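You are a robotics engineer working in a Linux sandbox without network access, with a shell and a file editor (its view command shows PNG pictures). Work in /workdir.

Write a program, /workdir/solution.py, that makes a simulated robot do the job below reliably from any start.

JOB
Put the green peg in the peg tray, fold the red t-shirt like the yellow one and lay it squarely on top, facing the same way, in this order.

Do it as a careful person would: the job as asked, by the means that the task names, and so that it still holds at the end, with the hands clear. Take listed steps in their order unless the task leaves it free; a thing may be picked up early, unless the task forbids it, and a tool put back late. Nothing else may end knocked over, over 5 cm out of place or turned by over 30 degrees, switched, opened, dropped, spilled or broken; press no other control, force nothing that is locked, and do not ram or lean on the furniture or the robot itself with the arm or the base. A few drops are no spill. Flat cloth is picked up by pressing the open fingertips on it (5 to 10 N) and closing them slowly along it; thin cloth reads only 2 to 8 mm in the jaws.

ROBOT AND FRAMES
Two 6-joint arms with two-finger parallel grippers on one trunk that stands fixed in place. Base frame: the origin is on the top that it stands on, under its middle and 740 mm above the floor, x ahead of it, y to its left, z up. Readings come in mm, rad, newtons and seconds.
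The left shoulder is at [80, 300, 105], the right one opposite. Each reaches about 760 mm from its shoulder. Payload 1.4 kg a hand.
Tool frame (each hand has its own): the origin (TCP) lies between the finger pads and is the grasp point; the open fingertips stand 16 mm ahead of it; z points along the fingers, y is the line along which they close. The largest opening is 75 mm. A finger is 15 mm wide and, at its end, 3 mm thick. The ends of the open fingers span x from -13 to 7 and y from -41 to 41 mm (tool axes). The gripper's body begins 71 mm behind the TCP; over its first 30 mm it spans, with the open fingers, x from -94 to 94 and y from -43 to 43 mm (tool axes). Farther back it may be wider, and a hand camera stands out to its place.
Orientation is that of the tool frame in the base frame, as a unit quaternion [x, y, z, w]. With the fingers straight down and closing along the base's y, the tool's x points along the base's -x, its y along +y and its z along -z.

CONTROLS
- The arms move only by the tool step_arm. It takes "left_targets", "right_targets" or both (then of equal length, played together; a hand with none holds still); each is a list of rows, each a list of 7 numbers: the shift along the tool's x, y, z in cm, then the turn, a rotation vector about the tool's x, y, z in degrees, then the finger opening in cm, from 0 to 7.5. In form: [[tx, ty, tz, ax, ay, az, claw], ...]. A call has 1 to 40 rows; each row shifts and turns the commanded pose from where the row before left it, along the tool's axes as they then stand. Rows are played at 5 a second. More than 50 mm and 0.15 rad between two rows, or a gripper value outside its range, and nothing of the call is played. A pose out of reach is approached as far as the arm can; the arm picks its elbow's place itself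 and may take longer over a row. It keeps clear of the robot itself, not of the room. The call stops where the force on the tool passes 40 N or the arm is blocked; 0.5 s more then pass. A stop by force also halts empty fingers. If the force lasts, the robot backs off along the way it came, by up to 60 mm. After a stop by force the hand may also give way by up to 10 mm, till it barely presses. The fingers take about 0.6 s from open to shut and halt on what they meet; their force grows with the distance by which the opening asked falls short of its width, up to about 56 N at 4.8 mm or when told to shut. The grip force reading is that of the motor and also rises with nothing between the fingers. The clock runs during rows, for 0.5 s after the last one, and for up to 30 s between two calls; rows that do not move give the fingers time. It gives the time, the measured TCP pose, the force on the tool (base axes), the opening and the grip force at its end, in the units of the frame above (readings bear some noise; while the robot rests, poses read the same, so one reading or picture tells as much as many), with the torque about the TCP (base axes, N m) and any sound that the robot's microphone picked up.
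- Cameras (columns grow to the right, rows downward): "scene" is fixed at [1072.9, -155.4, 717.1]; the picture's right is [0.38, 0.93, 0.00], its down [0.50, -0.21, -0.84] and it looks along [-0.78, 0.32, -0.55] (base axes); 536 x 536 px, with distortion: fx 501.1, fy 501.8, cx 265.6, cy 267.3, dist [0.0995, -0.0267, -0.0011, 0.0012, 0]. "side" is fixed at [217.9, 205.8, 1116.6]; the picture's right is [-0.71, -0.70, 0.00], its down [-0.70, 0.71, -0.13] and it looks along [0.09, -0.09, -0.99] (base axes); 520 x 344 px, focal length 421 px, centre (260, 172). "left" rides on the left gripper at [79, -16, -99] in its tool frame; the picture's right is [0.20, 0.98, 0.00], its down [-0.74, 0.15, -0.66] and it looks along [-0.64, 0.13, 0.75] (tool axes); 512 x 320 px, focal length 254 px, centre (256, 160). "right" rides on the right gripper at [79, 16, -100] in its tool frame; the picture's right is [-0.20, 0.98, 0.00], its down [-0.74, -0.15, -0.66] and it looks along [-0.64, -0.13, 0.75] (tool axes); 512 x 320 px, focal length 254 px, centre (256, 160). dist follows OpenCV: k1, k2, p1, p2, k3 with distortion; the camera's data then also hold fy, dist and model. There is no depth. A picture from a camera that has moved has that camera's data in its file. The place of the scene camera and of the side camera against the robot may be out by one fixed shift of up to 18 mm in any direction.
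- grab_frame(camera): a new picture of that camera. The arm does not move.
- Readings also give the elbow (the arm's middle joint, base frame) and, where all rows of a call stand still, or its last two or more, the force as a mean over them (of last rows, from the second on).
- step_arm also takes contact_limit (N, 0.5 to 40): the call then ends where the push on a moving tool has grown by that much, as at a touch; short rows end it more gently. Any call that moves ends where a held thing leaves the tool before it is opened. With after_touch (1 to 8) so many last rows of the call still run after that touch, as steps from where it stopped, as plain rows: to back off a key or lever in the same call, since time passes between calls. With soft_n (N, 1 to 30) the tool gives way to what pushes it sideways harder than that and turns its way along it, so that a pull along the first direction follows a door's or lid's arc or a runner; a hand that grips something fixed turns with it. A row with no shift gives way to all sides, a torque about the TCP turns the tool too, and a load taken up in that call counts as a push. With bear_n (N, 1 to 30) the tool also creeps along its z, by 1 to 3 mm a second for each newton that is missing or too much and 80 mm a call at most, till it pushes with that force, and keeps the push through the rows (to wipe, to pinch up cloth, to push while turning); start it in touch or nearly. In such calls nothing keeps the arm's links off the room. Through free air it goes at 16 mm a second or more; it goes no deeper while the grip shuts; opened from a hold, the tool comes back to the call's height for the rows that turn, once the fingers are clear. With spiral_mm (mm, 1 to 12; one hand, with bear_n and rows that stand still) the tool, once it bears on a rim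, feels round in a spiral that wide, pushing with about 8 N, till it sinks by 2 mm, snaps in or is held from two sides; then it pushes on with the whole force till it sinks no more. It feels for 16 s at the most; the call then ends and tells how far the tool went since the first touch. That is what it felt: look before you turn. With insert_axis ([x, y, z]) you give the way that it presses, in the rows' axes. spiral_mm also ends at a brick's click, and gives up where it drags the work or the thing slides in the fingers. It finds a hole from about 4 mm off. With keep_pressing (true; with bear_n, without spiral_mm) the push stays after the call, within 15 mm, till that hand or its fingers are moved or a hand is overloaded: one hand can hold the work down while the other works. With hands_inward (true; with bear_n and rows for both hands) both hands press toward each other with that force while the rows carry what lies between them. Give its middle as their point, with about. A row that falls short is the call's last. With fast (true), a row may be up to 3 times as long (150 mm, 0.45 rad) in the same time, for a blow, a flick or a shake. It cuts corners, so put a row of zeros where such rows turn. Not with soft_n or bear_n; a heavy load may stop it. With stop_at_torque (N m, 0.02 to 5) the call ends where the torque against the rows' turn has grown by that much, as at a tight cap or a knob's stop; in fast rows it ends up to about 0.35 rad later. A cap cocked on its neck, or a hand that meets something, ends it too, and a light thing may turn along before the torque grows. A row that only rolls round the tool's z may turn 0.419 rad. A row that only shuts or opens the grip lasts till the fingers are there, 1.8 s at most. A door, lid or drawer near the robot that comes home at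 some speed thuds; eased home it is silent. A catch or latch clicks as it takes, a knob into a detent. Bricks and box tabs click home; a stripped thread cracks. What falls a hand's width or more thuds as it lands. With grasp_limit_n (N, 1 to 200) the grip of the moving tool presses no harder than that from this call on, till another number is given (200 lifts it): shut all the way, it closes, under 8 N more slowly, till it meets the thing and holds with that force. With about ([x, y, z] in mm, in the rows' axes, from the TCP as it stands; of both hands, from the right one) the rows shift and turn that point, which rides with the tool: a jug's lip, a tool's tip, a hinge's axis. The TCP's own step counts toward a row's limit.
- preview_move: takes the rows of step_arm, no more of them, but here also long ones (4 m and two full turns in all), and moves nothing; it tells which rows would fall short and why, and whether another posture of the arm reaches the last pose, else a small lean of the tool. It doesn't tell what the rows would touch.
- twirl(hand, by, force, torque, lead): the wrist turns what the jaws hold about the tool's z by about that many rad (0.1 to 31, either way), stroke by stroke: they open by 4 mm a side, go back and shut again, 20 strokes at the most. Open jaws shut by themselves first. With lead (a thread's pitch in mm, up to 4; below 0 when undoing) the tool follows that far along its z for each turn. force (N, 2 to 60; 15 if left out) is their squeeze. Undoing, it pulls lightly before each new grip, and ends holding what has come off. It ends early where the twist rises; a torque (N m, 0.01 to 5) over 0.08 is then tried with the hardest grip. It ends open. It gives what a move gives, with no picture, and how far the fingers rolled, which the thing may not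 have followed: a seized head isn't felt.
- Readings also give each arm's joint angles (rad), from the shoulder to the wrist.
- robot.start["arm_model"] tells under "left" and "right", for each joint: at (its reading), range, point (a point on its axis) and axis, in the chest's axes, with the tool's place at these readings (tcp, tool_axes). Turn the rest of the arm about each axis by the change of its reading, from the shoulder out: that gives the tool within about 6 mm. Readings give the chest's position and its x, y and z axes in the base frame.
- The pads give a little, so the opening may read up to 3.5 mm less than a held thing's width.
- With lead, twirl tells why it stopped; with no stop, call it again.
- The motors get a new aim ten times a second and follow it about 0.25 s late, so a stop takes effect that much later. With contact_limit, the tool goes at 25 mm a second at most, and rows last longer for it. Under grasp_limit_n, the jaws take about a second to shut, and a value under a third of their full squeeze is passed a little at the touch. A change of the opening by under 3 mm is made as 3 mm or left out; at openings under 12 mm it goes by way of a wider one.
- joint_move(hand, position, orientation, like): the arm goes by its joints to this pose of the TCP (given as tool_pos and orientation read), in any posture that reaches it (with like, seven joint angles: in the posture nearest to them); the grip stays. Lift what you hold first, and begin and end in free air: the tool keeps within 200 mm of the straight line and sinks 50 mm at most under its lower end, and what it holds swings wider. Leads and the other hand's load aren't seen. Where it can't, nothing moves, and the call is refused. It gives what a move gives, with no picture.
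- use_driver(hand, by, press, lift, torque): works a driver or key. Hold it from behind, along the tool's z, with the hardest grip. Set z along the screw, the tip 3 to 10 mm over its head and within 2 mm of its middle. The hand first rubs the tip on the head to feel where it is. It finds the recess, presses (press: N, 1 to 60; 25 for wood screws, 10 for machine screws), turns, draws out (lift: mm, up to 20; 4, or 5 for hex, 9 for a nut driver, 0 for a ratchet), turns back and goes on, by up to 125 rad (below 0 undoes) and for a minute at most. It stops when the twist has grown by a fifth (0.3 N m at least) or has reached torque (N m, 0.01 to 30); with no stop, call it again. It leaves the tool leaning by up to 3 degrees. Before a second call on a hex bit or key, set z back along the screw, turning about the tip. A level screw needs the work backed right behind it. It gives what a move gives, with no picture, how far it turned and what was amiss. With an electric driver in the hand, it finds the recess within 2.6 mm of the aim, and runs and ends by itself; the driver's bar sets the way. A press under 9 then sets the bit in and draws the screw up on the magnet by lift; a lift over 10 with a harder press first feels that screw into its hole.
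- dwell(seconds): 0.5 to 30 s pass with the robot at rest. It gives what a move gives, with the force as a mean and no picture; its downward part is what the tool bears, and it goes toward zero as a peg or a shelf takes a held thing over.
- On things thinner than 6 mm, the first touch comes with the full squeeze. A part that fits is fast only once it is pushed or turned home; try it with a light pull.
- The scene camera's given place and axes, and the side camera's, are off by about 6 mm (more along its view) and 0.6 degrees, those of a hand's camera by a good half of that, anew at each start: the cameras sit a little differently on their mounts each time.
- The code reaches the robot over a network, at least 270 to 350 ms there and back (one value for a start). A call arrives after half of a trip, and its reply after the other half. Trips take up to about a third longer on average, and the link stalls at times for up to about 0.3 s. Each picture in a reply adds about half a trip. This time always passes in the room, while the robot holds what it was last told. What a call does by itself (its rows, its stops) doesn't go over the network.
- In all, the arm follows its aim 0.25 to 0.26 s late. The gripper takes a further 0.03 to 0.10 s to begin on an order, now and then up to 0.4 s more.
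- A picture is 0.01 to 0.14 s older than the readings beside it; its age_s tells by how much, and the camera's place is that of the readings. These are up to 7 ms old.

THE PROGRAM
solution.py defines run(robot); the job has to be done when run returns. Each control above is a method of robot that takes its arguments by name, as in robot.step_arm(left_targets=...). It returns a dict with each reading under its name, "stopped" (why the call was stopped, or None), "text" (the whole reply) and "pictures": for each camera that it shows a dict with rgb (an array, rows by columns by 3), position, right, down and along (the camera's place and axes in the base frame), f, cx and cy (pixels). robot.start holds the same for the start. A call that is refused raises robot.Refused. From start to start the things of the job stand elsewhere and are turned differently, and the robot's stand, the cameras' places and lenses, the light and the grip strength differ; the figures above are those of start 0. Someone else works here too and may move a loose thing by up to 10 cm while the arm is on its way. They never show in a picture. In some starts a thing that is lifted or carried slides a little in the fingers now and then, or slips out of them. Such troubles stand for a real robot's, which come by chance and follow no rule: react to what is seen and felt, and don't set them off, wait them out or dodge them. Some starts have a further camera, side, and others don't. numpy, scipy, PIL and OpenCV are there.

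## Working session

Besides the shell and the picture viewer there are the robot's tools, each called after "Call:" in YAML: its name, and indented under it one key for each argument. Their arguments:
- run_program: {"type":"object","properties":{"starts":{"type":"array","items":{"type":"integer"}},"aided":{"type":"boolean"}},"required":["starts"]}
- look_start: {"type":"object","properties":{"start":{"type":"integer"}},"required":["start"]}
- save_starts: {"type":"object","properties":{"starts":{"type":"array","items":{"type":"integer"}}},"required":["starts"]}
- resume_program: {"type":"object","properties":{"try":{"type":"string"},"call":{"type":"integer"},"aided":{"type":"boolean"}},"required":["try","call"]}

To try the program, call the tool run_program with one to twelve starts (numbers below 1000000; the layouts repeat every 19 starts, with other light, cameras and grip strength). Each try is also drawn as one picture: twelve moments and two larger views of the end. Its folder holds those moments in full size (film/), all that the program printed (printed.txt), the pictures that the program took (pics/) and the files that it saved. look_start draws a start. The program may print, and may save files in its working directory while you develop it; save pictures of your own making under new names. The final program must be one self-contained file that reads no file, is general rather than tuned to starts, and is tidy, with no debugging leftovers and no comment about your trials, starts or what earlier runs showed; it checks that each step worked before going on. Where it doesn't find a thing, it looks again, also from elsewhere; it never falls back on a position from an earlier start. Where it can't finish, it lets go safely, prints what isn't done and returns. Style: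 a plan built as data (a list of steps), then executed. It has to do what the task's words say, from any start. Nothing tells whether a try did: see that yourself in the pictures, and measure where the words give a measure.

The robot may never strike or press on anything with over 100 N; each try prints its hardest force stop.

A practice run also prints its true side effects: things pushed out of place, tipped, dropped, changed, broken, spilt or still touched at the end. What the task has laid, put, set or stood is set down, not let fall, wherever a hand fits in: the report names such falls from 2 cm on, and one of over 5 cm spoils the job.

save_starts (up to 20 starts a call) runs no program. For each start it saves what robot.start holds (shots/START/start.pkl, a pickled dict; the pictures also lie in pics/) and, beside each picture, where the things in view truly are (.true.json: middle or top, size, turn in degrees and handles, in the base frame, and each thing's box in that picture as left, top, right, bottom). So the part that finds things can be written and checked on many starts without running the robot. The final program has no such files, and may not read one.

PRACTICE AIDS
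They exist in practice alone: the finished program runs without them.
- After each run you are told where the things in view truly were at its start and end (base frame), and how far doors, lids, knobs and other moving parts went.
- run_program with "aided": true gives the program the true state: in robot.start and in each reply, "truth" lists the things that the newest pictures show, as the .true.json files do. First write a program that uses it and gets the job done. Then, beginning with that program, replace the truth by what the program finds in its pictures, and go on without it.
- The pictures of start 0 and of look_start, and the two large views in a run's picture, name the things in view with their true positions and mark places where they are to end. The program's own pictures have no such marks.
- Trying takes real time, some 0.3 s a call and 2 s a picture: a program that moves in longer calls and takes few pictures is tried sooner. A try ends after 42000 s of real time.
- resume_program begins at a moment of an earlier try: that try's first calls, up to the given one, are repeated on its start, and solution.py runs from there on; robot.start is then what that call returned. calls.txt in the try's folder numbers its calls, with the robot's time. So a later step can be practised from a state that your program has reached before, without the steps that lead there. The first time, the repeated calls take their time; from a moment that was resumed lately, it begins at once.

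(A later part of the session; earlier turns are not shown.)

```bash
cd /workdir; cat src/3_see.py src/4_work.py
```

```text
# ------------------------------------------------------------------------------------ vision

CELL, GRID_CORNER, GRID_SHAPE = 2.0, at(-230, -500), (390, 620)

# Colours as (least hue, greatest hue, least saturation), measured against the bare table.
HUES = {"red": (-35, 25, 0.27), "brown": (22, 62, 0.17), "yellow": (58, 100, 0.21), "green": (100, 178, 0.13),
        "blue": (190, 280, 0.17)}
TRAY_COLOURS = ("brown", "blue", "green")
COLLAR, NECKLINE = 57.0, 40.0

# A rectangular thing: the middle of its top, the bearing of its length, and (length, width).
Box = namedtuple("Box", "centre angle size")


def cell_of(point):
    return np.round((point - GRID_CORNER)[..., :2] / CELL).astype(int)


def place_of(cells):
    return GRID_CORNER + CELL * np.asarray(cells, float) @ np.eye(2, 3)


GRID = place_of(np.dstack(np.indices(GRID_SHAPE)[::-1]))


def window(field, point, half):
    """The part of a map that lies within half cells of point; zero beyond the map."""
    column, row = cell_of(point)
    return cv2.warpAffine(field, np.float32([[1, 0, half - column], [0, 1, half - row]]), (2 * half + 1,) * 2)


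class View:
    """A picture, with what is needed to lay it out as a map of the table."""

    def __init__(self, camera, picture, arms, white=np.array([0.06, 0.16, 5.0]), shift=0.0):
        self.picture = picture
        self.position = TO_TABLE @ picture["position"] + shift
        self.axes = TO_TABLE @ np.column_stack([picture[name] for name in ("right", "down", "along")])
        if camera in HANDS:
            (read_tip, read_axes), (tip, axes) = arms.read_pose(camera), arms.pose(camera)
            self.position, self.axes = tip + axes @ read_axes.T @ (self.position - read_tip), axes @ read_axes.T @ self.axes
        logs = np.log(cv2.GaussianBlur(np.float32(picture["rgb"]), (0, 0), 0.7) + 4)
        self.tones = np.dstack([logs[..., 0] - logs[..., 1], logs[..., 1] - logs[..., 2], logs.mean(2)])
        self.clear = self.unhidden(camera, arms)
        self.white = self.table_tone(white)

    def pixels(self, points):
        x, y, depth = np.moveaxis((points - self.position) @ self.axes, -1, 0)
        x, y = x / np.maximum(depth, 1), y / np.maximum(depth, 1)
        if "dist" in self.picture:
            k1, k2, p1, p2, k3 = self.picture["dist"]
            square = np.minimum(x * x + y * y, 1.5)
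            gain = 1 + square * (k1 + square * (k2 + square * k3))
            x, y = (x * gain + 2 * p1 * x * y + p2 * (square + 2 * x * x),
                    y * gain + 2 * p2 * x * y + p1 * (square + 2 * y * y))
        focal = self.picture["f"]
        pixels = np.stack([self.picture["cx"] + focal * x, self.picture["cy"] + self.picture.get("fy", focal) * y], -1)
        return np.where(depth[..., None] > 1, np.clip(pixels - 0.5, -5000, 5000), -5000).astype(np.float32)

    def rays(self, pixels):
        """The lines of sight through pixels, the lens's distortion aside."""
        rays = (pixels - (self.picture["cx"], self.picture["cy"])) / self.picture["f"] @ self.axes[:, :2].T + self.axes[:, 2]
        return rays / np.linalg.norm(rays, axis=-1, keepdims=True)

    def unhidden(self, camera, arms):
        """Which pixels the robot itself does not cover."""
        clear = np.ones(self.tones.shape[:2], np.uint8)
        balls = [(height * POLE, 45 if height < 40 else 16) for height in range(20, 900, 20)]
        for hand, joints in arms.posture().items():
            tip, axes = arms.pose(hand)
            if hand == camera:
                gap = arms.opening(hand) / 2
                solids = [[(x, side * y, z) for z, xs, ys in ((3, (-13, 13), (gap - 3, gap + 7)),
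                                                              (-40, (-20, 22), (gap - 3, gap + 22)),
                                                              (-75, (-20, 22), (gap - 3, gap + 27)))
                           for x in xs for y in ys] for side in (-1, 1)]
                solids.append([(x, y, z) for x in (-60, 14) for y in (-52, 52) for z in (-70, -95)])
                for solid in solids:
                    cv2.fillConvexPoly(clear, cv2.convexHull(np.int32(self.pixels(tip + solid @ axes.T))), 0)
            else:
                balls += list(zip(chain(hand, joints)[2][0], RADII))
                balls += [(tip + axes @ at(0, side * arms.opening(hand) / 2, -20), 20) for side in (-1, 1)]
            balls += [(FOOT[hand] + height * UP, 55) for height in (30, 100, 170)]
        rays = self.rays(np.dstack(np.indices(clear.shape)[::-1, 1::3, 1::3]))
        centres, radii = (np.array(column) for column in zip(*balls))
        tangents = np.sqrt(np.maximum(1, ((centres - self.position) ** 2).sum(1) - (radii + 12) ** 2))
        free = np.uint8((rays @ (centres - self.position).T < tangents).all(2))
        return clear * cv2.resize(free, clear.shape[::-1], interpolation=cv2.INTER_NEAREST)

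    def twist(self):
        """The small turn of the camera that sets the room's straight edges square to the table; zero if few show."""
        gray = cv2.resize(cv2.cvtColor(self.picture["rgb"], cv2.COLOR_RGB2GRAY), None, None, 2, 2, cv2.INTER_CUBIC)
        lines = cv2.createLineSegmentDetector().detect(cv2.createCLAHE(4, (6, 4)).apply(cv2.GaussianBlur(gray, (0, 0), 1.5)))[0]
        ends = np.reshape([] if lines is None else lines, (-1, 2, 2)) / 2 + 0.25
        columns, rows = np.int32(ends.mean(1) - 0.5).T
        spans = np.linalg.norm(ends[:, 0] - ends[:, 1], axis=1) * self.clear[rows, columns]
        rays, spans, twist = self.rays(ends[spans > 22]), spans[spans > 22], np.zeros(3)
        planes = np.cross(rays[:, 0], rays[:, 1])
        planes /= np.linalg.norm(planes, axis=1, keepdims=True)
        for slack in np.geomspace(0.12, 0.015, 25):
            normals = planes @ Rotation.from_rotvec(twist).as_matrix().T
            runs = np.eye(3)[np.abs(normals[:, :2]).argmin(1)]
            errors, slopes = (normals * runs).sum(1), np.cross(normals, runs)
            weighted = slopes.T * (spans / 50) ** 1.5 / (1 + (errors / slack) ** 2) ** 2
            twist -= np.linalg.solve(weighted @ slopes + 0.01 * np.eye(3), weighted @ errors + 0.01 * twist)
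        return twist * ((np.abs(errors) < 0.015).sum() > 10 + 0.5 * len(errors))

    def sample(self, height):
        """The tones on the level plane at height, and where they are known."""
        pixels = self.pixels(GRID + height * UP)
        return cv2.remap(self.tones, pixels, None, cv2.INTER_LINEAR), cv2.remap(self.clear, pixels, None, cv2.INTER_NEAREST)

    def table_tone(self, usual):
        """The tone of the bare table, or the usual one where too little of it shows."""
        tones, known = self.sample(0)
        pale = tones[(known > 0) & (np.abs(tones[..., 0]) < 0.25) & (np.abs(tones[..., 1] - 0.12) < 0.32)
                     & (np.abs(GRID[..., 1] + 80) < 250)]
        return np.median(pale[pale[:, 2] >= np.median(pale[:, 2])], 0) if len(pale) > 400 else usual

    def map(self, colours, height):
        """Evidence for the colours on the plane at height: 1 where seen, -1 where not, 0 where unknown."""
        tones, known = self.sample(height)
        a, b, _ = np.moveaxis(tones - self.white, -1, 0)
        hue, saturation = (np.degrees(np.arctan2(b, a)) + 60) % 360 - 60, np.hypot(a, b)
        strength = np.max([saturation / least * ((hue > low) & (hue < high))
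                           for low, high, least in map(HUES.get, colours)], 0)
        return np.float32(np.clip(4 * (strength - 1), -1, 1) * known)

    def collar(self, near, up, reach):
        """The middle of the collar's round seams near a point, and how clearly they show (0 to 1)."""
        angles, steps = np.linspace(-1.3, 1.3, 60), np.arange(-reach, reach + 1, CELL)
        arc = np.outer(-np.cos(angles), up) + np.outer(np.sin(angles), left_of(up))
        centres = (near + steps[:, None, None] * up + steps[:, None] * left_of(up)).reshape(-1, 3)
        distance = length(near - self.position)
        light = cv2.GaussianBlur(self.tones[..., 2], (0, 0), 0.7 * self.picture["f"] / distance)
        red = np.float32(self.clear * (self.tones[..., 0] - self.white[0] > HUES["red"][2]))

        def ring(image, radius):
            values = cv2.remap(image, self.pixels(centres[:, None] + radius * arc), None, cv2.INTER_LINEAR)
            return ndimage.uniform_filter1d(values, 5, axis=1)

        def seam(radius):
            flanks = np.array([[ring(light, radius + give + side) - ring(light, radius + give) for give in (-2, 0, 2)]
                               for side in (-5, 5)])
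            darker = (flanks.min(0) - 0.3 * np.ptp(flanks, axis=0)).max(0)
            return (np.clip(darker / 0.05, -0.3, 1) * ring(red, radius + 6)).mean(1)

        scores = 0.6 * seam(COLLAR) + 0.4 * seam(NECKLINE) if distance < 500 else seam(COLLAR)
        scores = ndimage.gaussian_filter(scores.reshape(len(steps), -1), 0.7).ravel()
        best = (scores - 0.1 * ((centres - near) ** 2).sum(1) / reach ** 2).argmax()
        return centres[best], float(scores[best])

    def front_edge(self):
        """How far inward the table's front edge lies: where the bare top ends."""
        tones, known = self.sample(0)
        a, b, light = np.moveaxis(tones - self.white, -1, 0)
        bare = known * np.where((np.hypot(a, b) < 0.1) & (light > -0.45), 1.0, -1.0)
        rise = np.cumsum(bare[:, np.abs(GRID[0, :, 0] - 300) < 450].sum(1))
        sharpness = rise[20:] - 2 * rise[10:-10] + rise[:-20]
        return GRID[10 + sharpness[:GRID_SHAPE[0] // 3].argmax(), 0, 1] + CELL / 2


def agreement(field, pattern):
    """How well pattern agrees with field (-1 to 1), for each shift from the middle of field."""
    pattern = np.float32(pattern)
    overlap = cv2.matchTemplate(np.abs(field), np.abs(pattern), cv2.TM_CCORR)
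    return cv2.matchTemplate(field, pattern, cv2.TM_CCORR) / (overlap + 0.05 * np.abs(pattern).sum() + 1e-6)


def peak(scores, slack):
    """The shift with the best score, and that score; shifts beyond slack count for less."""
    shifts = CELL * (np.dstack(np.indices(scores.shape)[::-1]) - len(scores) // 2)
    best = np.unravel_index((scores - 0.02 * (shifts ** 2).sum(2) / slack ** 2).argmax(), scores.shape)
    return at(*shifts[best]), float(scores[best])


def fit_shape(field, corners, centre, angles, reach, slack=60.0, margin=12.0):
    """Where near centre, and at which of the angles, a polygon best matches a map; and how well."""
    half = int((np.linalg.norm(corners, axis=1).max() + margin) / CELL) + 2
    part, best = window(field, centre, half + int(reach / CELL)), None
    for angle in angles:
        inside = np.zeros((2 * half + 1,) * 2, np.uint8)
        cv2.fillPoly(inside, [np.int32(16 * (corners @ turned(angle)[:2, :2].T / CELL + half))], 1, shift=4)
        within = inside * np.where(ndimage.distance_transform_edt(inside) * CELL <= margin, 1.0, 0.15)
        around = (inside - 1.0) * (ndimage.distance_transform_edt(1 - inside) * CELL <= margin)
        shift, score = peak((agreement(part, within) + agreement(part, around)) / 2, slack)
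        if best is None or score > best[2]:
            best = (place_of(cell_of(centre)) + shift + centre[2] * UP, angle, score)
    return best


def corners_of(size):
    return np.array([[1, 1], [-1, 1], [-1, -1], [1, -1]]) * np.divide(size, 2)


def blobs(field, least_area):
    """The outlines of the patches in a map, largest first; hidden cells count as the nearest known ones."""
    gap, nearest = ndimage.distance_transform_edt(field == 0, return_indices=True)
    mask = np.uint8((field[tuple(nearest)] > 0) & (gap < 25))
    mask = cv2.morphologyEx(cv2.morphologyEx(mask, cv2.MORPH_CLOSE, np.ones((3, 3))), cv2.MORPH_OPEN, np.ones((3, 3)))
    contours = sorted(cv2.findContours(mask, cv2.RETR_EXTERNAL, cv2.CHAIN_APPROX_NONE)[0], key=cv2.contourArea, reverse=True)
    return [evenly(place_of(contour[:, 0])) for contour in contours if cv2.contourArea(contour) * CELL ** 2 >= least_area]


def evenly(outline):
    """The closed outline, smoothed, with one point to a millimetre; it runs clockwise."""
    outline = ndimage.uniform_filter1d(outline, 3, axis=0, mode="wrap")
    arcs = np.concatenate([[0], np.cumsum(np.linalg.norm(outline - np.roll(outline, -1, 0), axis=1))])
    return np.column_stack([np.interp(np.arange(arcs[-1]), arcs[:-1], column, period=arcs[-1]) for column in outline.T])


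def stretch(outline, point, start, end):
    """The part of an outline from start to end millimetres on from point, which count clockwise."""
    nearest = np.linalg.norm(outline - point, axis=1).argmin()
    return outline[(nearest + np.arange(start, end, np.sign(end - start))) % len(outline)]


def line_through(points):
    """A point on the line that most of the points lie on, and its direction from the first to the last."""
    dx, dy, x, y = cv2.fitLine(np.float32(points[:, :2]), cv2.DIST_L1, 0, 0.01, 0.01).ravel()
    return at(x, y), at(dx, dy) * np.sign(at(dx, dy) @ (points[-1] - points[0]) or 1)


def crossing(outline, point, direction):
    """Where the line from point in a direction last leaves an outline."""
    aside = np.abs((outline - point) @ left_of(direction))
    return point + direction * ((outline[aside < aside.min() + 3] - point) @ direction).max()


def box_round(outline, height=0.0):
    centre, size, degrees = cv2.minAreaRect(np.float32(outline[:, :2]))
    angle = math.radians(degrees) + (math.pi / 2 if size[1] > size[0] else 0)
    return Box(at(*centre, height), wrapped(angle, math.pi), (max(size), min(size)))


def farthest(outline, direction):
    """The end of an outline in a direction."""
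    extent = outline @ unit(direction)
    ends = outline[extent > extent.max() - 3]
    return ends[np.linalg.norm(ends - outline[extent.argmax()], axis=1) < 25].mean(0)


def inward_at(outline, point, radius=45):
    """The direction from a point on an outline into the shape."""
    near = stretch(outline, point, -radius, radius)
    return unit(6 * left_of(unit(near[0] - near[-1])) + near.mean(0) - point)


# ------------------------------------------------------------------------- looking and taking

HOVER, PRESS = 42.0, 5.0
LOOKOUTS = (-0.6, -1.4, -2.0)

# Where the fingers go down: their middle, the line along which they close, their opening, the step to a fuller hold,
# the least thickness that counts as one, how far the hand moves while they close, so that one finger can stay where
# it is, the way they should point, and the tool axes found for it.
Pinch = namedtuple("Pinch", "point closing opening deeper least sweep pointing axes",
                   defaults=(0, np.zeros(3), 1.8, np.zeros(3), -UP, None))

# A place for each hand, with the turn since the pinch and the way the fingers point.  With a hinge, the hand may
# only swing about that line of the cloth.
Station = namedtuple("Station", "places turn pointing hinge", defaults=(0.0, -UP, None))


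def attitude(closing, pointing):
    tilt = np.cross(-UP, unit(pointing))
    upright = np.column_stack([left_of(closing), closing, -UP])
    return Rotation.from_rotvec(unit(tilt) * math.asin(min(1.0, length(tilt)))).as_matrix() @ upright


def goal_at(station, hand, pinch, miss):
    turn = turned(station.turn)
    wishes = list(zip(np.eye(3), attitude(turn @ pinch.closing, station.pointing).T, (1, 1, 1.5)))
    if station.hinge is not None:
        wishes.append((station.hinge @ pinch.axes, turn @ station.hinge, 3))
    return Goal(station.places[hand] + miss, wishes)


class Bench:
    """The robot at its table: looks at it, and takes hold of things where the hand cameras see them.

    The overview is the picture of a fixed camera.  A hand's miss is what has to be added to a place in the overview
    for that hand to get there.
    """

    def __init__(self, robot):
        self.robot, self.arms = robot, Arms(robot)
        self.whites = {camera: View(camera, picture, self.arms).white
                       for camera, picture in robot.start["pictures"].items()}
        self.fixed = [camera for camera in ("side", "scene") if camera in self.whites]
        self.offset, self.views, self.edge = np.zeros(3), [], None
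        self.misses = {hand: np.zeros(3) for hand in HANDS}
        self.pinches, self.deeper, self.posture, self.pending, self.taken = {}, {}, {}, [], None

    def grab(self, camera):
        picture = self.robot.grab_frame(camera=camera)["pictures"][camera]
        view = View(camera, picture, self.arms, self.whites[camera], self.offset * (camera == self.fixed[0]))
        self.whites[camera] = view.white
        return view

    def blindness(self, camera):
        """How much of the table's front part a fixed camera does not see, and a little more for a slanted view."""
        view = self.grab(camera)
        return 0.08 * view.axes[2, 2] - view.sample(0)[1][(np.abs(GRID - at(280, -205)) < (240, 145, 1)).all(2)].mean()

    def get_bearings(self):
        """Tell from the floor's lines how the wrists truly stand, and choose the fixed camera for the overview."""
        self.arms.travel(OVER_FLOOR, 75)
        for hand in HANDS:
            self.arms.true_up(hand, self.grab(hand).twist())
        self.arms.park()
        self.fixed = sorted(self.fixed, key=self.blindness)

    def look(self, all_round=False):
        """Take a new overview with the arms out of the way; all round, other pictures fill in what it does not show."""
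        arms, others = self.arms, []
        if not self.views:
            self.get_bearings()
        arms.park()
        for angle in LOOKOUTS if all_round else ():
            goal = gripping(FOOT["left"] + 270 * toward(angle) + 220 * UP, left_of(toward(angle)))
            arms.travel({"left": arms.solve_afresh("left", goal)}, 0)
            others.append(self.grab("left"))
        arms.park()
        self.views = [self.grab(camera) for camera in self.fixed[:1 + all_round]] + others
        self.edge = self.views[0].front_edge()

    def map(self, colours, height, views=None):
        """The map from the first of the views that sees each cell; without views, of what lies on the table."""
        field = np.zeros(GRID_SHAPE, np.float32)
        for view in views or self.views:
            field = np.where(field == 0, view.map(colours, height), field)
        return np.where(GRID[..., 1] < self.edge - (35 if views else 0), np.float32(0 if views else -1), field)

    def find_box(self, colours, height, sizes):
        """The patch of these colours whose length and width lie within sizes."""
        for views in [self.views] + [[view] for view in self.views[1:]]:
            field = self.map(colours, height, views) * (GRID[..., 1] > self.edge)
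            for outline in blobs(field, 0.5 * sizes[0][0] * sizes[1][0]):
                box = box_round(outline, height)
                if all(low <= side <= high for side, (low, high) in zip(box.size, sizes)):
                    angles = box.angle + np.radians(np.arange(-6, 7, 1.5))
                    return Box(*fit_shape(field, corners_of(box.size), box.centre, angles, 10)[:2], box.size)
        raise Unseen("nothing %s of the right size is in view" % colours[0])

    def find_again(self, view, colours, box, slack=25.0):
        """The box as a hand camera sees it from close by."""
        centre, angle, score = fit_shape(self.map(colours, box.centre[2], [view]), corners_of(box.size), box.centre,
                                         box.angle + np.radians(np.arange(-12, 13, 2)), 50, slack)
        if score < 0.5:
            raise Setback("the %s thing is not where it was" % colours[0])
        return Box(centre, angle, box.size)

    def cloth(self, height=3.0):
        outlines = blobs(self.map(["red"], height), 8000)
        if not outlines:
            raise Unseen("the red t-shirt is not in view")
        return outlines[0]

    def displacement(self, seen, colour, height, point, known):
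        """How far from its place in the overview a hand camera's map shows the colour around point."""
        half, reach, known = 70, 22, CELL * np.round(known * FLAT / CELL)
        spread = cv2.getGaussianKernel(2 * half + 1, 50 / CELL)
        shift, score = peak(agreement(window(self.map([colour], height, self.views[:1]), point, half + reach),
                                      window(seen, point + known, half) * (spread @ spread.T)), 18.0)
        if score < 0.6:
            raise Setback("the %s t-shirt is not where it was" % colour)
        return known - shift

    def miss(self, hand, view, point, height):
        """The hand's miss at a point on the cloth.  A slanted view counts for little along its line of sight."""
        known, ray = self.misses[hand] * FLAT, point - view.position
        change = self.displacement(self.map(["red"], height, [view]), "red", height, point, known) - known
        doubt = 1 / (1 + (1.3 * ray[2] / length(ray * FLAT)) ** 4)
        return known + change - doubt * (change @ unit(ray * FLAT)) * unit(ray * FLAT)

    def stance(self, pinches, route=(), ways=(1, -1)):
        """The posture for the pinches, and the pinches with the hands the way round that also suits the route."""
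        arms, options, best = self.arms, [], None
        for hand, pinch in pinches.items():
            goals = [gripping(pinch.point, way * pinch.closing, pinch.pointing) for way in ways]
            options.append([(hand, goal, arms.solve_afresh(hand, goal)) for goal in goals])
        stations = [station for leg in route for station in leg.postures][1::2]
        for choice in itertools.product(*options):
            goals = {hand: goal for hand, goal, _ in choice}
            posture = arms.through({hand: joints for hand, _, joints in choice}, [goals])[0][0]
            (posture,), cost = arms.through(posture, [goals])
            chosen = {hand: pinch._replace(closing=goals[hand].wishes[0][1], axes=pose_of(hand, posture[hand])[1])
                      for hand, pinch in pinches.items()}
            cost = 3 * cost + 0.1 * sum(joints[5] ** 2 for joints in posture.values())
            if stations and (best is None or cost < best[0]):
                cost += 2 * arms.through(posture, [{hand: goal_at(one, hand, pinch, 0) for hand, pinch in chosen.items()}
                                                   for one in stations])[1]
            if best is None or cost < best[0]:
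                best = cost, posture, chosen
        return best[1:]

    def line_up(self, posture, height, aside=None):
        """Hover over the pinches, or aside from them, and find each hand's miss there.  Returns the hands' views."""
        arms, opening = self.arms, max(pinch.opening for pinch in self.pinches.values())
        arms.travel(arms.shifted(posture, {hand: self.misses[hand] + HOVER * UP + (aside or {}).get(hand, 0)
                                           for hand in posture}), opening)
        views = {hand: self.grab(hand) for hand in posture}
        self.misses.update({hand: self.miss(hand, view, self.pinches[hand].point, height) for hand, view in views.items()})
        return views

    def settle(self, posture, opening):
        """Bring the fingertips to just over the posture, correcting for where the joints come to rest."""
        arms = self.arms
        for height in (30, 20):
            arms.move([Leg([arms.shifted(posture, height * UP)], opening, 12)], learn=True)
            if all(length((arms.pose(hand)[0] - pose_of(hand, joints)[0]) * FLAT) < 3 for hand, joints in posture.items()):
                break

    def touch(self, posture, opening, force):
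        """Set the fingertips down on the posture's places, bearing with force."""
        arms = self.arms
        arms.travel(arms.shifted(posture, 45 * UP), opening)
        arms.move([Leg([arms.shifted(posture, 20 * UP)], None, 13), Leg([posture], None, 7),
                   Leg([pressing(posture, force)], None, 9)])

    def pinch(self, posture):
        """Press the open fingertips on the cloth and close them along it.  A slight hold is undone and taken deeper."""
        arms, opening = self.arms, max(pinch.opening for pinch in self.pinches.values())
        self.deeper = {hand: np.zeros(3) for hand in posture}
        for goes_left in (2, 1, 0):
            spot = arms.shifted(posture, {hand: self.misses[hand] + self.deeper[hand] for hand in posture})
            closed = arms.shifted(spot, {hand: pinch.sweep for hand, pinch in self.pinches.items()})
            self.settle(spot, opening)
            arms.move([Leg([arms.shifted(spot, 8 * UP)], opening, 14), Leg([spot], opening, 9),
                       Leg([pressing(spot, PRESS)], opening, 16), Leg([pressing(arms.shifted(closed, -5 * UP), PRESS)], 0, rows=4)])
            slight = [hand for hand, pinch in self.pinches.items() if arms.opening(hand) < pinch.least]
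            if not slight or not goes_left:
                break
            arms.move([Leg([pressing(spot, PRESS)], opening, rows=4), Leg([arms.shifted(spot, 18 * UP)], opening, 16)])
            self.deeper.update({hand: self.deeper[hand] + self.pinches[hand].deeper for hand in slight})
        if min(map(arms.opening, self.pinches)) < HOLDING:
            raise Setback("the fingers caught no cloth")
        self.posture, self.taken = closed, arms.shifted(closed, 15 * UP)
        self.pending = [Leg([arms.shifted(closed, 10 * UP)], 0)]

    def take(self, pinches, route, height=3.0):
        """Pinch the cloth so that it can be led along the route."""
        posture, self.pinches = self.stance(pinches, route)
        self.line_up(posture, height)
        self.pinch(posture)

    def lead(self, route):
        """Take the hands along the route's stations."""
        legs, self.pending = self.pending, []
        for leg in route:
            stations = [{hand: goal_at(station, hand, pinch, self.misses[hand] + turned(station.turn) @ self.deeper[hand])
                         for hand, pinch in self.pinches.items()} for station in leg.postures]
            legs.append(leg._replace(postures=self.arms.through(self.posture, stations)[0]))
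            self.posture = legs[-1].postures[-1]
        self.arms.move(legs, most=WATCHED_ROWS)
        if route[-1].opening == 0 and min(map(self.arms.opening, self.pinches)) < HOLDING:
            raise Setback("the cloth slipped from the fingers")

    def release(self, last, opening, brush=np.zeros(3)):
        """Open the fingers at the last station, moving along brush, draw them back lengthwise and lift them away."""
        middle, self.taken = sum(last.places.values()) / len(last.places), None
        fingers = {hand: pose_of(hand, joints)[1][:, 2] for hand, joints in self.posture.items()}

        def moved(shift, back=0, apart=0):
            return last._replace(places={hand: place + shift - back * fingers[hand]
                                         + unit(place - middle) * max(0, apart - length(place - middle))
                                         for hand, place in last.places.items()})

        try:
            self.lead([Leg([moved(0.4 * brush + UP)], opening, rows=2), Leg([moved(brush + 12 * UP)], opening, 25),
                       Leg([moved(brush + 14 * UP, 45), moved(brush + 55 * UP, 55, 120)], opening)])
        except Setback:
            self.let_go()

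    def let_go(self):
        """Open the hands and lift them clear.  What they hold up in the air is first set down where it was taken."""
        arms, taken, self.taken = self.arms, self.taken, None
        tips = [arms.pose(hand)[0] for hand in taken or () if arms.opening(hand) > HOLDING]
        if any(tip[2] > 50 or tip[1] < self.edge + 30 for tip in tips):
            with contextlib.suppress(Setback):
                arms.travel(taken, None)
        posture = arms.posture()
        arms.move([Leg([arms.shifted(posture, 2 * UP)], 40, rows=3), Leg([arms.raised(posture)], 40, 30)],
                  learn=True, grasp_limit_n=200)
```

```bash
cd /workdir; cat src/5_job.py
```

```text
# ----------------------------------------------------------------------------------- the job

VAR = dict(length=219, line=87, apex=137, high=164, skew=8, end=65, taut=8, inset=18, drift=25, half=2.9, lay=(3.2, 4.3), stretch=12)

PEG_LENGTH, PEG_TOP, TRAY_TOP, PILE_TOP, PACKET_TOP = 100.0, 16.0, 30.0, 42.0, 64.0
PILE_SIZE = (216.0, 176.0)
FOLDED = np.array([[-108, -88], [92, -88], [108, -48], [100, 0], [108, 48], [92, 88], [-108, 88]], float)

# How the spread t-shirt lies: its outline, the direction from hem to collar, the nearer neck point, and its length.
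Lie = namedtuple("Lie", "outline up neck length")


def pair(middle, angle, span):
    return {"left": middle + toward(angle) * span / 2, "right": middle - toward(angle) * span / 2}


def lifting(pinches, top, turn):
    """Stations from the pinches up to the places top, rising first."""
    stations = []
    for part, rise in ((0.0, 0.2), (0.1, 0.45), (0.3, 0.75), (0.6, 0.97)):
        start = {hand: pinch.point for hand, pinch in pinches.items()}
        lines = [places["left"] - places["right"] for places in (start, top)]
        middle = sum((1 - part) * start[hand] + part * top[hand] for hand in HANDS) / 2
        span = length(lines[0] * FLAT) + (length(lines[1] * FLAT) - length(lines[0] * FLAT)) * part
        places = pair(middle * FLAT, bearing(lines[0]) + turn * (part + rise) / 2, span)
        stations.append(Station({hand: places[hand] + rise * top[hand][2] * UP for hand in HANDS}, turn * (part + rise) / 2))
    return stations


class Job(Bench):
    """The steps of the job, each with the check that tells from the overview whether it is done."""

    def __init__(self, robot):
        super().__init__(robot)
        self.tray = self.pile = self.home = self.middle = None
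        self.spreads, self.pile_moved, self.laid = 0, False, False

    # The peg

    def peg_in_tray(self):
        self.tray = self.find_box(TRAY_COLOURS, TRAY_TOP, ((125, 185), (65, 115)))
        self.find_pile()
        green = (GRID[self.map(["green"], PEG_TOP) > 0] - self.tray.centre) @ turned(self.tray.angle)
        return (np.abs(green[:, :2]) < np.divide(self.tray.size, 2)).all(1).sum() * CELL ** 2 > 500

    def take_peg(self):
        """Take the peg by its middle.  Returns the hand's miss there."""
        arms = self.arms
        peg = self.find_box(["green"], PEG_TOP - 4, ((75, 135), (8, 34)))
        posture, pinches = self.stance({"left": Pinch(peg.centre * FLAT + 4 * UP, left_of(toward(peg.angle)))})
        arms.travel(arms.shifted(posture, 62 * UP + 14 * left_of(pinches["left"].closing)), 70)
        seen = peg._replace(size=(PEG_LENGTH, 18))
        for glance in range(3):
            last, seen = seen, self.find_again(self.grab("left"), ["green"], seen)
            if glance and length(seen.centre - last.centre) < 9:
                break
            closing = left_of(toward(seen.angle))
            closing *= np.sign(closing @ pinches["left"].closing)
            posture = arms.through(posture, [{"left": gripping(seen.centre * FLAT + 4 * UP, closing)}])[0][0]
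            self.settle(posture, 52)
        arms.move([Leg([arms.shifted(posture, 6 * UP)], 52, 14), Leg([posture], 52, 8), Leg([posture], 0)], grasp_limit_n=25)
        if not 11 < arms.opening("left") < 22:
            raise Setback("the peg is not between the fingers")
        self.taken = posture
        return np.clip((seen.centre - peg.centre) * FLAT, -25, 25)

    def put_peg(self):
        arms, miss = self.arms, self.take_peg()
        tray = self.tray._replace(centre=self.tray.centre + miss / 2)
        posture, pinches = self.stance({"left": Pinch(tray.centre * FLAT + 10 * UP, left_of(toward(tray.angle)))})
        closing = pinches["left"].closing
        arms.travel(arms.shifted(posture, 95 * UP + 25 * left_of(closing) - 60 * closing), 0)
        if arms.opening("left") < 11:
            raise Setback("the peg slipped from the fingers")
        view = self.grab("left")
        tray = self.find_again(view, TRAY_COLOURS[:2], tray)
        closing = left_of(toward(tray.angle)) * np.sign(left_of(toward(tray.angle)) @ closing)
        other = GRID[(view.map(["blue"], 18) > 0) & (np.linalg.norm(GRID - tray.centre * FLAT, axis=2) < 70)]
        aside = -13 * np.sign((other.mean(0) - tray.centre) @ closing) if len(other) > 30 else 0
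        tip = arms.pose("left")[0]
        ahead = (GRID[view.map(["green"], tip[2] + 10) > 0] - tip) @ left_of(closing)
        slid = np.clip(np.percentile(ahead, 99.5) - PEG_LENGTH / 2, -30, 30) if len(ahead) > 20 else 0
        place = tray.centre * FLAT + aside * closing - slid * left_of(closing) + 10 * UP
        posture = arms.through(posture, [{"left": gripping(place, closing)}])[0][0]
        arms.move([Leg([arms.shifted(posture, 60 * UP)], 0, 25)])
        self.settle(arms.shifted(posture, 8 * UP), 0)
        arms.move([Leg([arms.shifted(posture, 6 * UP)], 0, 14), Leg([posture], 0, 8), Leg([posture], 27),
                   Leg([arms.shifted(posture, 50 * UP)], 27, 20)], grasp_limit_n=200)
        self.offset, self.taken = self.offset + np.clip(0.6 * miss + 0.4 * (tray.centre - self.tray.centre), -25, 25), None

    # The pile

    def find_folded(self, colour, height):
        """The folded t-shirt of that colour, with its angle toward the collar, or None."""
        field = self.map([colour], height)
        field[GRID[..., 1] > -20] = np.minimum(field[GRID[..., 1] > -20], 0)
        outlines = blobs(field, 6000)
        if not outlines or (field > 0).sum() * CELL ** 2 < 12000:
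            return None
        centre, angle = outlines[0].mean(0), math.pi / 2
        for step, reach in ((4, 70), (1, 8)):
            centre, angle, _ = fit_shape(field, FOLDED, centre, angle + np.radians(step * np.arange(-7, 8)), reach, 200)
        return Box(centre * FLAT + height * UP, angle, PILE_SIZE)

    def find_pile(self):
        seen = self.laid and self.find_folded("red", PACKET_TOP) or self.find_folded("yellow", PILE_TOP - 3)
        if not seen:
            raise Unseen("the pile is not in view")
        if not self.laid or length((seen.centre - self.pile.centre) * FLAT) > 35:
            self.pile = seen
        self.arms.boxes = [self.tray, self.pile]
        if not self.pile_moved:
            self.home = self.pile

    def room(self):
        """How far along the table is free up to the pile."""
        return (self.pile.centre + corners_of(self.pile.size) @ turned(self.pile.angle)[:, :2].T)[:, 0].min() - 5

    def draw_pile(self, goal, angle):
        """Slide the pile to goal under the closed left fingertips, and turn it to angle on the way."""
        arms, way, self.pile_moved = self.arms, unit((goal - self.pile.centre) * FLAT), True
        lead = 42 * way - 9 * INWARD + PILE_TOP * UP
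        places = np.linspace(self.pile.centre * FLAT + lead, goal * FLAT + lead + 27 * way, 6)
        posture, spots = self.stance({"left": Pinch(places[0], left_of(unit((places.mean(0) - FOOT["left"]) * FLAT)))})
        turns = np.linspace(0, np.clip(angle - self.pile.angle, -0.25, 0.25), len(places))
        postures = arms.through(posture, [{"left": gripping(place, turned(turn) @ spots["left"].closing)}
                                          for place, turn in zip(places, turns)])[0]
        self.touch(posture, 0, 14)
        arms.move([Leg([pressing(one, 14) for one in postures], 0, 14)], most=2 * WATCHED_ROWS)
        arms.move([Leg([arms.shifted(arms.posture(["left"]), 25 * UP)], 0, 14), Leg([arms.raised(postures[-1], 130)], 0)])

    def push_pile(self):
        """Push the pile home by the middle of its lowest t-shirt, with the open left fingertips brushing the table.

        The camera's side of the hand leads, as only that side is steep enough to pass under the t-shirts above.
        """
        arms, pile, miss = self.arms, self.pile, self.misses["left"] * FLAT
        way = toward(np.clip(bearing(self.home.centre - pile.centre), -0.25, 0.25))
        closing, pointing, arms.boxes = -left_of(way), 0.22 * way - UP, [self.tray]
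        start = pile.centre * FLAT + 94 * left_of(toward(pile.angle)) - 42 * way + miss
        posture = {"left": arms.solve_afresh("left", gripping(start, closing, pointing))}
        self.touch(posture, 72, 4)
        level = aim = arms.pose("left")[0][2] + 1
        ends = start + 102 * way, self.home.centre * FLAT + miss
        for index, middle in enumerate(np.linspace(*ends, math.ceil(length(ends[1] - ends[0]) / 42) + 1)):
            facing = left_of(pose_of("left", posture["left"])[1][:, 1])
            posture = arms.through(posture, [{"left": gripping(middle - 102 * facing + aim * UP, closing, pointing)}])[0][0]
            arms.move([Leg([posture], 72, 14)])
            aim = np.clip(aim - np.clip(0.9 * (arms.pose("left")[0][2] - level), -2, 8) * (index > 0), level - 16, level + 2)
        posture = arms.shifted(arms.posture(["left"]), 4 * UP - 30 * way)
        arms.move([Leg([posture], 72, 14), Leg([arms.raised(posture, 130)], 72)])

    def has_room(self):
        self.find_pile()
        return self.room() > 470

    def make_room(self):
        self.draw_pile(self.pile.centre + (530 - self.room()) * ALONG, self.pile.angle)

    def near_place(self):
        """Where both hands reach the pile, next to the t-shirt."""
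        return at(np.clip(np.percentile(self.cloth()[:, 0], 97) + 112, 395, 430), self.edge + 160)

    def pile_is_near(self):
        self.find_pile()
        return (np.abs(self.pile.centre - self.near_place())[:2] < (24, 30)).all()

    def fetch_pile(self):
        self.draw_pile(self.near_place(), math.radians(88))

    def pile_is_home(self):
        self.find_pile()
        return length((self.home.centre - self.pile.centre) * FLAT) < 42

    def return_pile(self):
        if not self.laid:
            self.draw_pile(self.home.centre, self.home.angle)
        elif (self.home.centre - self.pile.centre) @ ALONG > 30:
            self.push_pile()
        else:
            raise Stuck("it stands to one side of its place")

    # The t-shirt

    def heap_is_open(self):
        return cv2.contourArea(np.float32(self.cloth()[:, :2])) > 68000

    def open_heap(self):
        """Lift the heap by its far ends, let it hang past the table's edge and draw it back over that edge."""
        outline, edge = self.cloth(14), self.edge
        gaps = np.linalg.norm(outline[::2, None] - outline[::2], axis=2)
        ends = sorted(outline[::2][list(np.unravel_index(gaps.argmax(), gaps.shape))], key=lambda end: end @ at(1, 1))
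        ends = [farthest(outline, end - other) for end, other in (ends, ends[::-1])]
        line = unit(ends[1] - ends[0])
        pinches = {"right": Pinch(ends[0] + 15 * line + UP, line, 55, 10 * line),
                   "left": Pinch(ends[1] - 19 * line + UP, left_of(line), 55, -10 * line)}
        span, middle, last = gaps.max() + 22, np.clip(self.room() - 280, 200, 230), min(edge + 305, -50)
        way = [(edge - 75, 315, 0), (edge - 75, 185, 0), (edge - 20, 75, 0), (edge + 80, 38, 0), (edge + 180, 36, 0.04),
               (last - 37, 30, 0.14), (last, 10, 0.2)]
        stations = [Station(pair(at(middle, inward, up), angle, span - 2 * index), angle - bearing(line))
                    for index, (inward, up, angle) in enumerate(way)]
        route = [Leg(lifting(pinches, stations[0].places, -bearing(line)) + stations, 0)]
        self.take(pinches, route, 14)
        self.lead(route)
        self.release(stations[-1], 50)

    def lie(self):
        outline = self.cloth()
        corner = farthest(outline, at(-1, -0.8))
        seam, along_seam = line_through(stretch(outline, corner, -40, -190))
        hem, along_hem = line_through(stretch(outline, corner, 40, 190))
        up = unit(along_seam - left_of(along_hem))
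        neck = farthest(outline[np.abs((outline - seam) @ left_of(up) - 110) < 40], up)
        return Lie(outline, up, neck, abs((neck - hem) @ left_of(along_hem)))

    def lies_spread(self):
        return self.spreads > 0 and self.lie().length > (372 if self.spreads < 3 else 335)

    def spread(self):
        """Hang the t-shirt from a hem corner and the sleeve on its side, and draw it face up over the table's edge."""
        outline, edge = self.cloth(), self.edge
        sleeve = farthest(outline[outline[:, 0] > outline[:, 0].mean()], at(0.5, 1))
        hem = farthest(outline, at(-1, 0.9)) if self.spreads else farthest(outline[outline[:, 1] < edge + 180], at(1, -0.35))
        line = unit(sleeve - hem)
        if hem[1] < edge + 10:
            hem = hem + line * (edge + 10 - hem[1]) / line[1]
        inside = left_of(line) * np.sign(left_of(line) @ (outline.mean(0) - hem))
        pinches = {"right": Pinch(hem + 20 * inside + 28 * line + 3 * UP, line, 46, 8 * inside, sweep=23 * line),
                   "left": Pinch(sleeve + 20 * inward_at(outline, sleeve) + 2 * UP, left_of(line), 46, 8 * inward_at(outline, sleeve))}
        span = max(length(pinches["right"].point + 23 * line - pinches["left"].point) - 5, 290)
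        rise, last, start = 50, min(edge + 305, -45), np.clip(self.room() - 420, 100, 130)
        way = [(edge - 70, 310, 0, rise), (edge - 70, 180, 0, rise), (edge - 25, 70, 0.45 * rise, 0.8 * rise),
               (edge + 70, 38, 0.85 * rise, 0.45 * rise), (edge + 190, 36, rise, 15), (last - 35, 30, rise, 5), (last, 10, rise, 0)]
        stations = []
        for inward, up, ahead, above in way:
            ahead = min(ahead, 0.5 * (start + span - 245) - 72 - inward)
            along = math.sqrt(span ** 2 - ahead ** 2 - above ** 2)
            stations.append(Station({"right": at(start, inward, up), "left": at(start + along, inward + ahead, up + above)},
                                    math.atan2(ahead, along) - bearing(line)))
        route = [Leg(lifting(pinches, stations[0].places, -bearing(line)) + stations, 0)]
        self.take(pinches, route)
        self.spreads += 1
        self.lead(route)
        self.release(stations[-1], 46)

    def lies_halved(self):
        return self.middle is not None and 190 < np.ptp(np.percentile(self.cloth(8)[:, 0], (2, 98))) < 285

    def fold_in_half(self):
        """Lift the t-shirt by the line across its middle and lay it down with the hem half underneath."""
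        if self.middle is not None and not self.lies_spread():
            raise Stuck("the t-shirt lies neither spread nor halved")
        (outline, up, neck, _), edge = self.lie(), self.edge
        across, middle = left_of(up), neck - VAR["length"] * up
        right, left = (crossing(outline, middle, side * across) - 22 * side * across for side in (-1, 1))
        right += across * max(0, edge + 26 - right[1])
        beside = (neck - right) @ across
        left = right + across * min(np.clip(beside - 158 - edge, 185, 265), length(left - right))
        pinches = {"left": Pinch(left + 3 * UP, up, 42, least=VAR["half"]),
                   "right": Pinch(right + 3 * UP, up, 42, 8 * across, VAR["half"])}
        span, start = length(left - right) + VAR["stretch"], (left + right) / 2
        inmost = np.clip(edge + 70 + length(left - right) - beside, -108, -80)
        end = at(max(103, 172 + 0.75 * inmost), inmost - span / 2)
        top = end + 260 * ALONG
        lift = [Station(pair((1 - part) * start + part * top + height * UP, bearing(across) - part * bearing(up), span),
                        -part * bearing(up), hinge=across) for part, height in ((0, 50), (0.05, 120), (0.3, 200), (0.7, 255), (1, 252))]
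        way = [(228, 222, 0.24), (185, 190, 0.48), (135, 152, 0.6), (75, 100, 0.6), (28, 45, 0.6), (0, 20, 0.6)]
        laying = [Station(pair(end + ahead * ALONG + height * UP, math.pi / 2, span), -bearing(up), -UP + lean * ALONG, across)
                  for ahead, height, lean in way]
        self.take(pinches, [Leg(lift + laying, 0)])
        self.middle = end + 100 * ALONG + ((neck - start) @ across + 48) * INWARD
        self.lead([Leg(lift, 0, 40)])
        self.lead([Leg(laying, 0, 32)])
        self.release(laying[-1], 30, -26 * ALONG)

    def misses_at_pile(self, ending):
        """Touch the pile in the attitude of the ending posture, and see from its edges how far each hand misses there."""
        arms, pile, misses = self.arms, self.pile, {}
        middle = sum(pose_of(hand, joints)[0] for hand, joints in ending.items()) / 2
        self.touch(arms.shifted(ending, pile.centre * FLAT - 45 * left_of(toward(pile.angle)) + PILE_TOP * UP - middle), 0, 5)
        for hand in HANDS:
            tip = arms.pose(hand)[0]
            rise = np.clip(tip[2] - PILE_TOP, -25, 25)
            seen = self.map(["yellow"], PILE_TOP + rise - 7, [self.grab(hand)])
            misses[hand] = self.displacement(seen, "yellow", pile.centre[2], tip, np.zeros(3)) + (rise + 3) * UP
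        arms.park()
        return misses

    def lies_on_pile(self):
        if not self.laid:
            return False
        local = (self.cloth(PACKET_TOP) - self.pile.centre) @ turned(self.pile.angle)
        ends = np.percentile(local[:, :2], (4, 96), axis=0) * [[-1], [1]]
        return np.abs(ends - np.divide(self.pile.size, 2)).max() < 25

    def lay_on_pile(self):
        """Lift the halved t-shirt by one side fold.  Draw its other side onto the pile and lay the middle back over it."""
        if self.laid or not self.lies_halved():
            raise Stuck("the t-shirt lies neither halved on the table nor squarely on the pile")
        outline, pile = self.cloth(8), self.pile
        fold, side = line_through(stretch(outline, crossing(outline, self.middle, -ALONG), -100, 60))
        up = -left_of(side)
        expected = self.middle + (VAR["length"] - (self.middle - fold) @ up) * up + 8 * UP
        neck, clarity = self.views[0].collar(expected, up, 36)
        neck = neck if clarity > 0.2 else expected
        foot, span = fold + side * ((neck - fold) @ side - VAR["line"]) + 22 * up, 133
        foot += side * np.clip(self.edge + 30 - min(foot[1], foot[1] + span * up[1]), 0, 14)
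        pinches = {"right": Pinch(foot + 4 * UP, side, 50, 8 * up, VAR["lay"][0], pointing=0.45 * up - UP),
                   "left": Pinch(foot + span * up + 4 * UP, -side, 50, -15 * up, VAR["lay"][1], pointing=-0.3 * up - UP)}
        heading = pile.angle - 0.04
        collar, turn = toward(heading), heading - bearing(up)
        across, start = left_of(collar), foot + span / 2 * up
        taut = span + VAR["taut"]
        centre = pile.centre * FLAT + collar * (taut / 2 + VAR["inset"] - pile.size[0] / 2 - ((neck - fold) @ up - 218) / 2)

        def station(beyond, height, lead=0.0):
            places = pair(centre + beyond * across + (PILE_TOP + height) * UP + lead * VAR["drift"] * collar, heading, taut)
            places["right"] += lead * VAR["skew"] * (across + UP)
            return Station(places, turn, hinge=up)

        apex, high, far = VAR["apex"], VAR["high"], np.clip(pile.centre[0] - 500, -95, -65)
        inward = [station(*one) for one in ((far, 330), (far / 2, 290), (25, 225, 0.5), (85, 212, 1), (apex - 13, high + 22, 1), (apex, high, 1))]
        outward = [station(*one) for one in ((apex - 51, high - 5, 1), (apex - 115, 103, 0.7), (4, 54, 0.3), (-42, 42), (-VAR["end"], 24))]
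        top = sum(inward[0].places.values()) / 2
        lift = [Station(pair((1 - part) * start + part * top * FLAT + back * side + rise * top[2] * UP, bearing(up) + swing * turn, span + 4),
                        swing * turn, hinge=up)
                for part, back, rise, swing in ((0, 5, 0.15, 0), (0, 25, 0.4, 0), (0.1, 60, 0.7, 0.05), (0.4, 50, 0.95, 0.35), (0.7, 25, 1, 0.7))]
        stations = lift + inward + outward
        posture, self.pinches = self.stance(pinches, ways=(1,))
        goals = [{hand: goal_at(one, hand, pinch, 0) for hand, pinch in self.pinches.items()} for one in stations]
        there = self.misses_at_pile(self.arms.through(posture, goals)[0][-1])

        view = self.line_up(posture, 6, {"left": 50 * side + 18 * up + 22 * UP})["left"]
        seen, clarity = view.collar(neck + self.misses["left"], up, 30)
        if clarity > 0.25:
            off = side * ((seen - neck - self.misses["left"]) @ side)
            self.misses = {"left": self.misses["left"] + off, "right": self.misses["right"] + off / 2}
        self.pinch(posture)
        self.lead([Leg(lift[:3], 0, 40)])
        self.misses = there
        self.lead([Leg(lift[3:] + inward[:1], 0, 40)])
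        self.lead([Leg(inward[1:], 0, 30)])
        self.lead([Leg(outward, 0, 28)])
        self.laid = True
        self.release(outward[-1], 32, -26 * across)


# ---------------------------------------------------------------------------------- the plan

# A step: what it achieves, how, how to tell that it is done, and the earlier step without which it is left out.
Step = namedtuple("Step", "words act done needs", defaults=(None,))
TRIES = 5

PLAN = [
    Step("put the green peg in the tray", Job.put_peg, Job.peg_in_tray),
    Step("make room for the red t-shirt", Job.make_room, Job.has_room),
    Step("open the heap", Job.open_heap, Job.heap_is_open),
    Step("spread the t-shirt face up", Job.spread, Job.lies_spread, Job.open_heap),
    Step("fold it in half", Job.fold_in_half, Job.lies_halved, Job.spread),
    Step("bring the pile within reach of both hands", Job.fetch_pile, Job.pile_is_near, Job.fold_in_half),
    Step("fold its sides and lay it squarely on the pile", Job.lay_on_pile, Job.lies_on_pile, Job.fetch_pile),
    Step("put the pile back in its place", Job.return_pile, Job.pile_is_home),
]


def work_at(job, step):
    """Work at a step until it is seen to be done.  Returns what stood in its way, or None."""
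    trouble, fresh = None, bool(job.views)
    for tries_left in range(TRIES, -1, -1):
        try:
            if trouble:
                job.let_go()
            if trouble or not fresh:
                job.look(isinstance(trouble, Unseen))
            trouble, fresh = None, False
            if step.done(job):
                return None
            if tries_left:
                step.act(job)
        except Stuck as reason:
            return reason
        except (Setback, ValueError, IndexError, AttributeError, cv2.error) as error:
            trouble = error
    return trouble or "it did not come out right"


def execute(job):
    undone = {}
    for step in PLAN:
        trouble = "an earlier step failed" if step.needs in undone else work_at(job, step)
        if trouble:
            undone[step.act] = "Not done: %s (%s)." % (step.words, trouble)
    print("\n".join(undone.values()) or "Done.")
```

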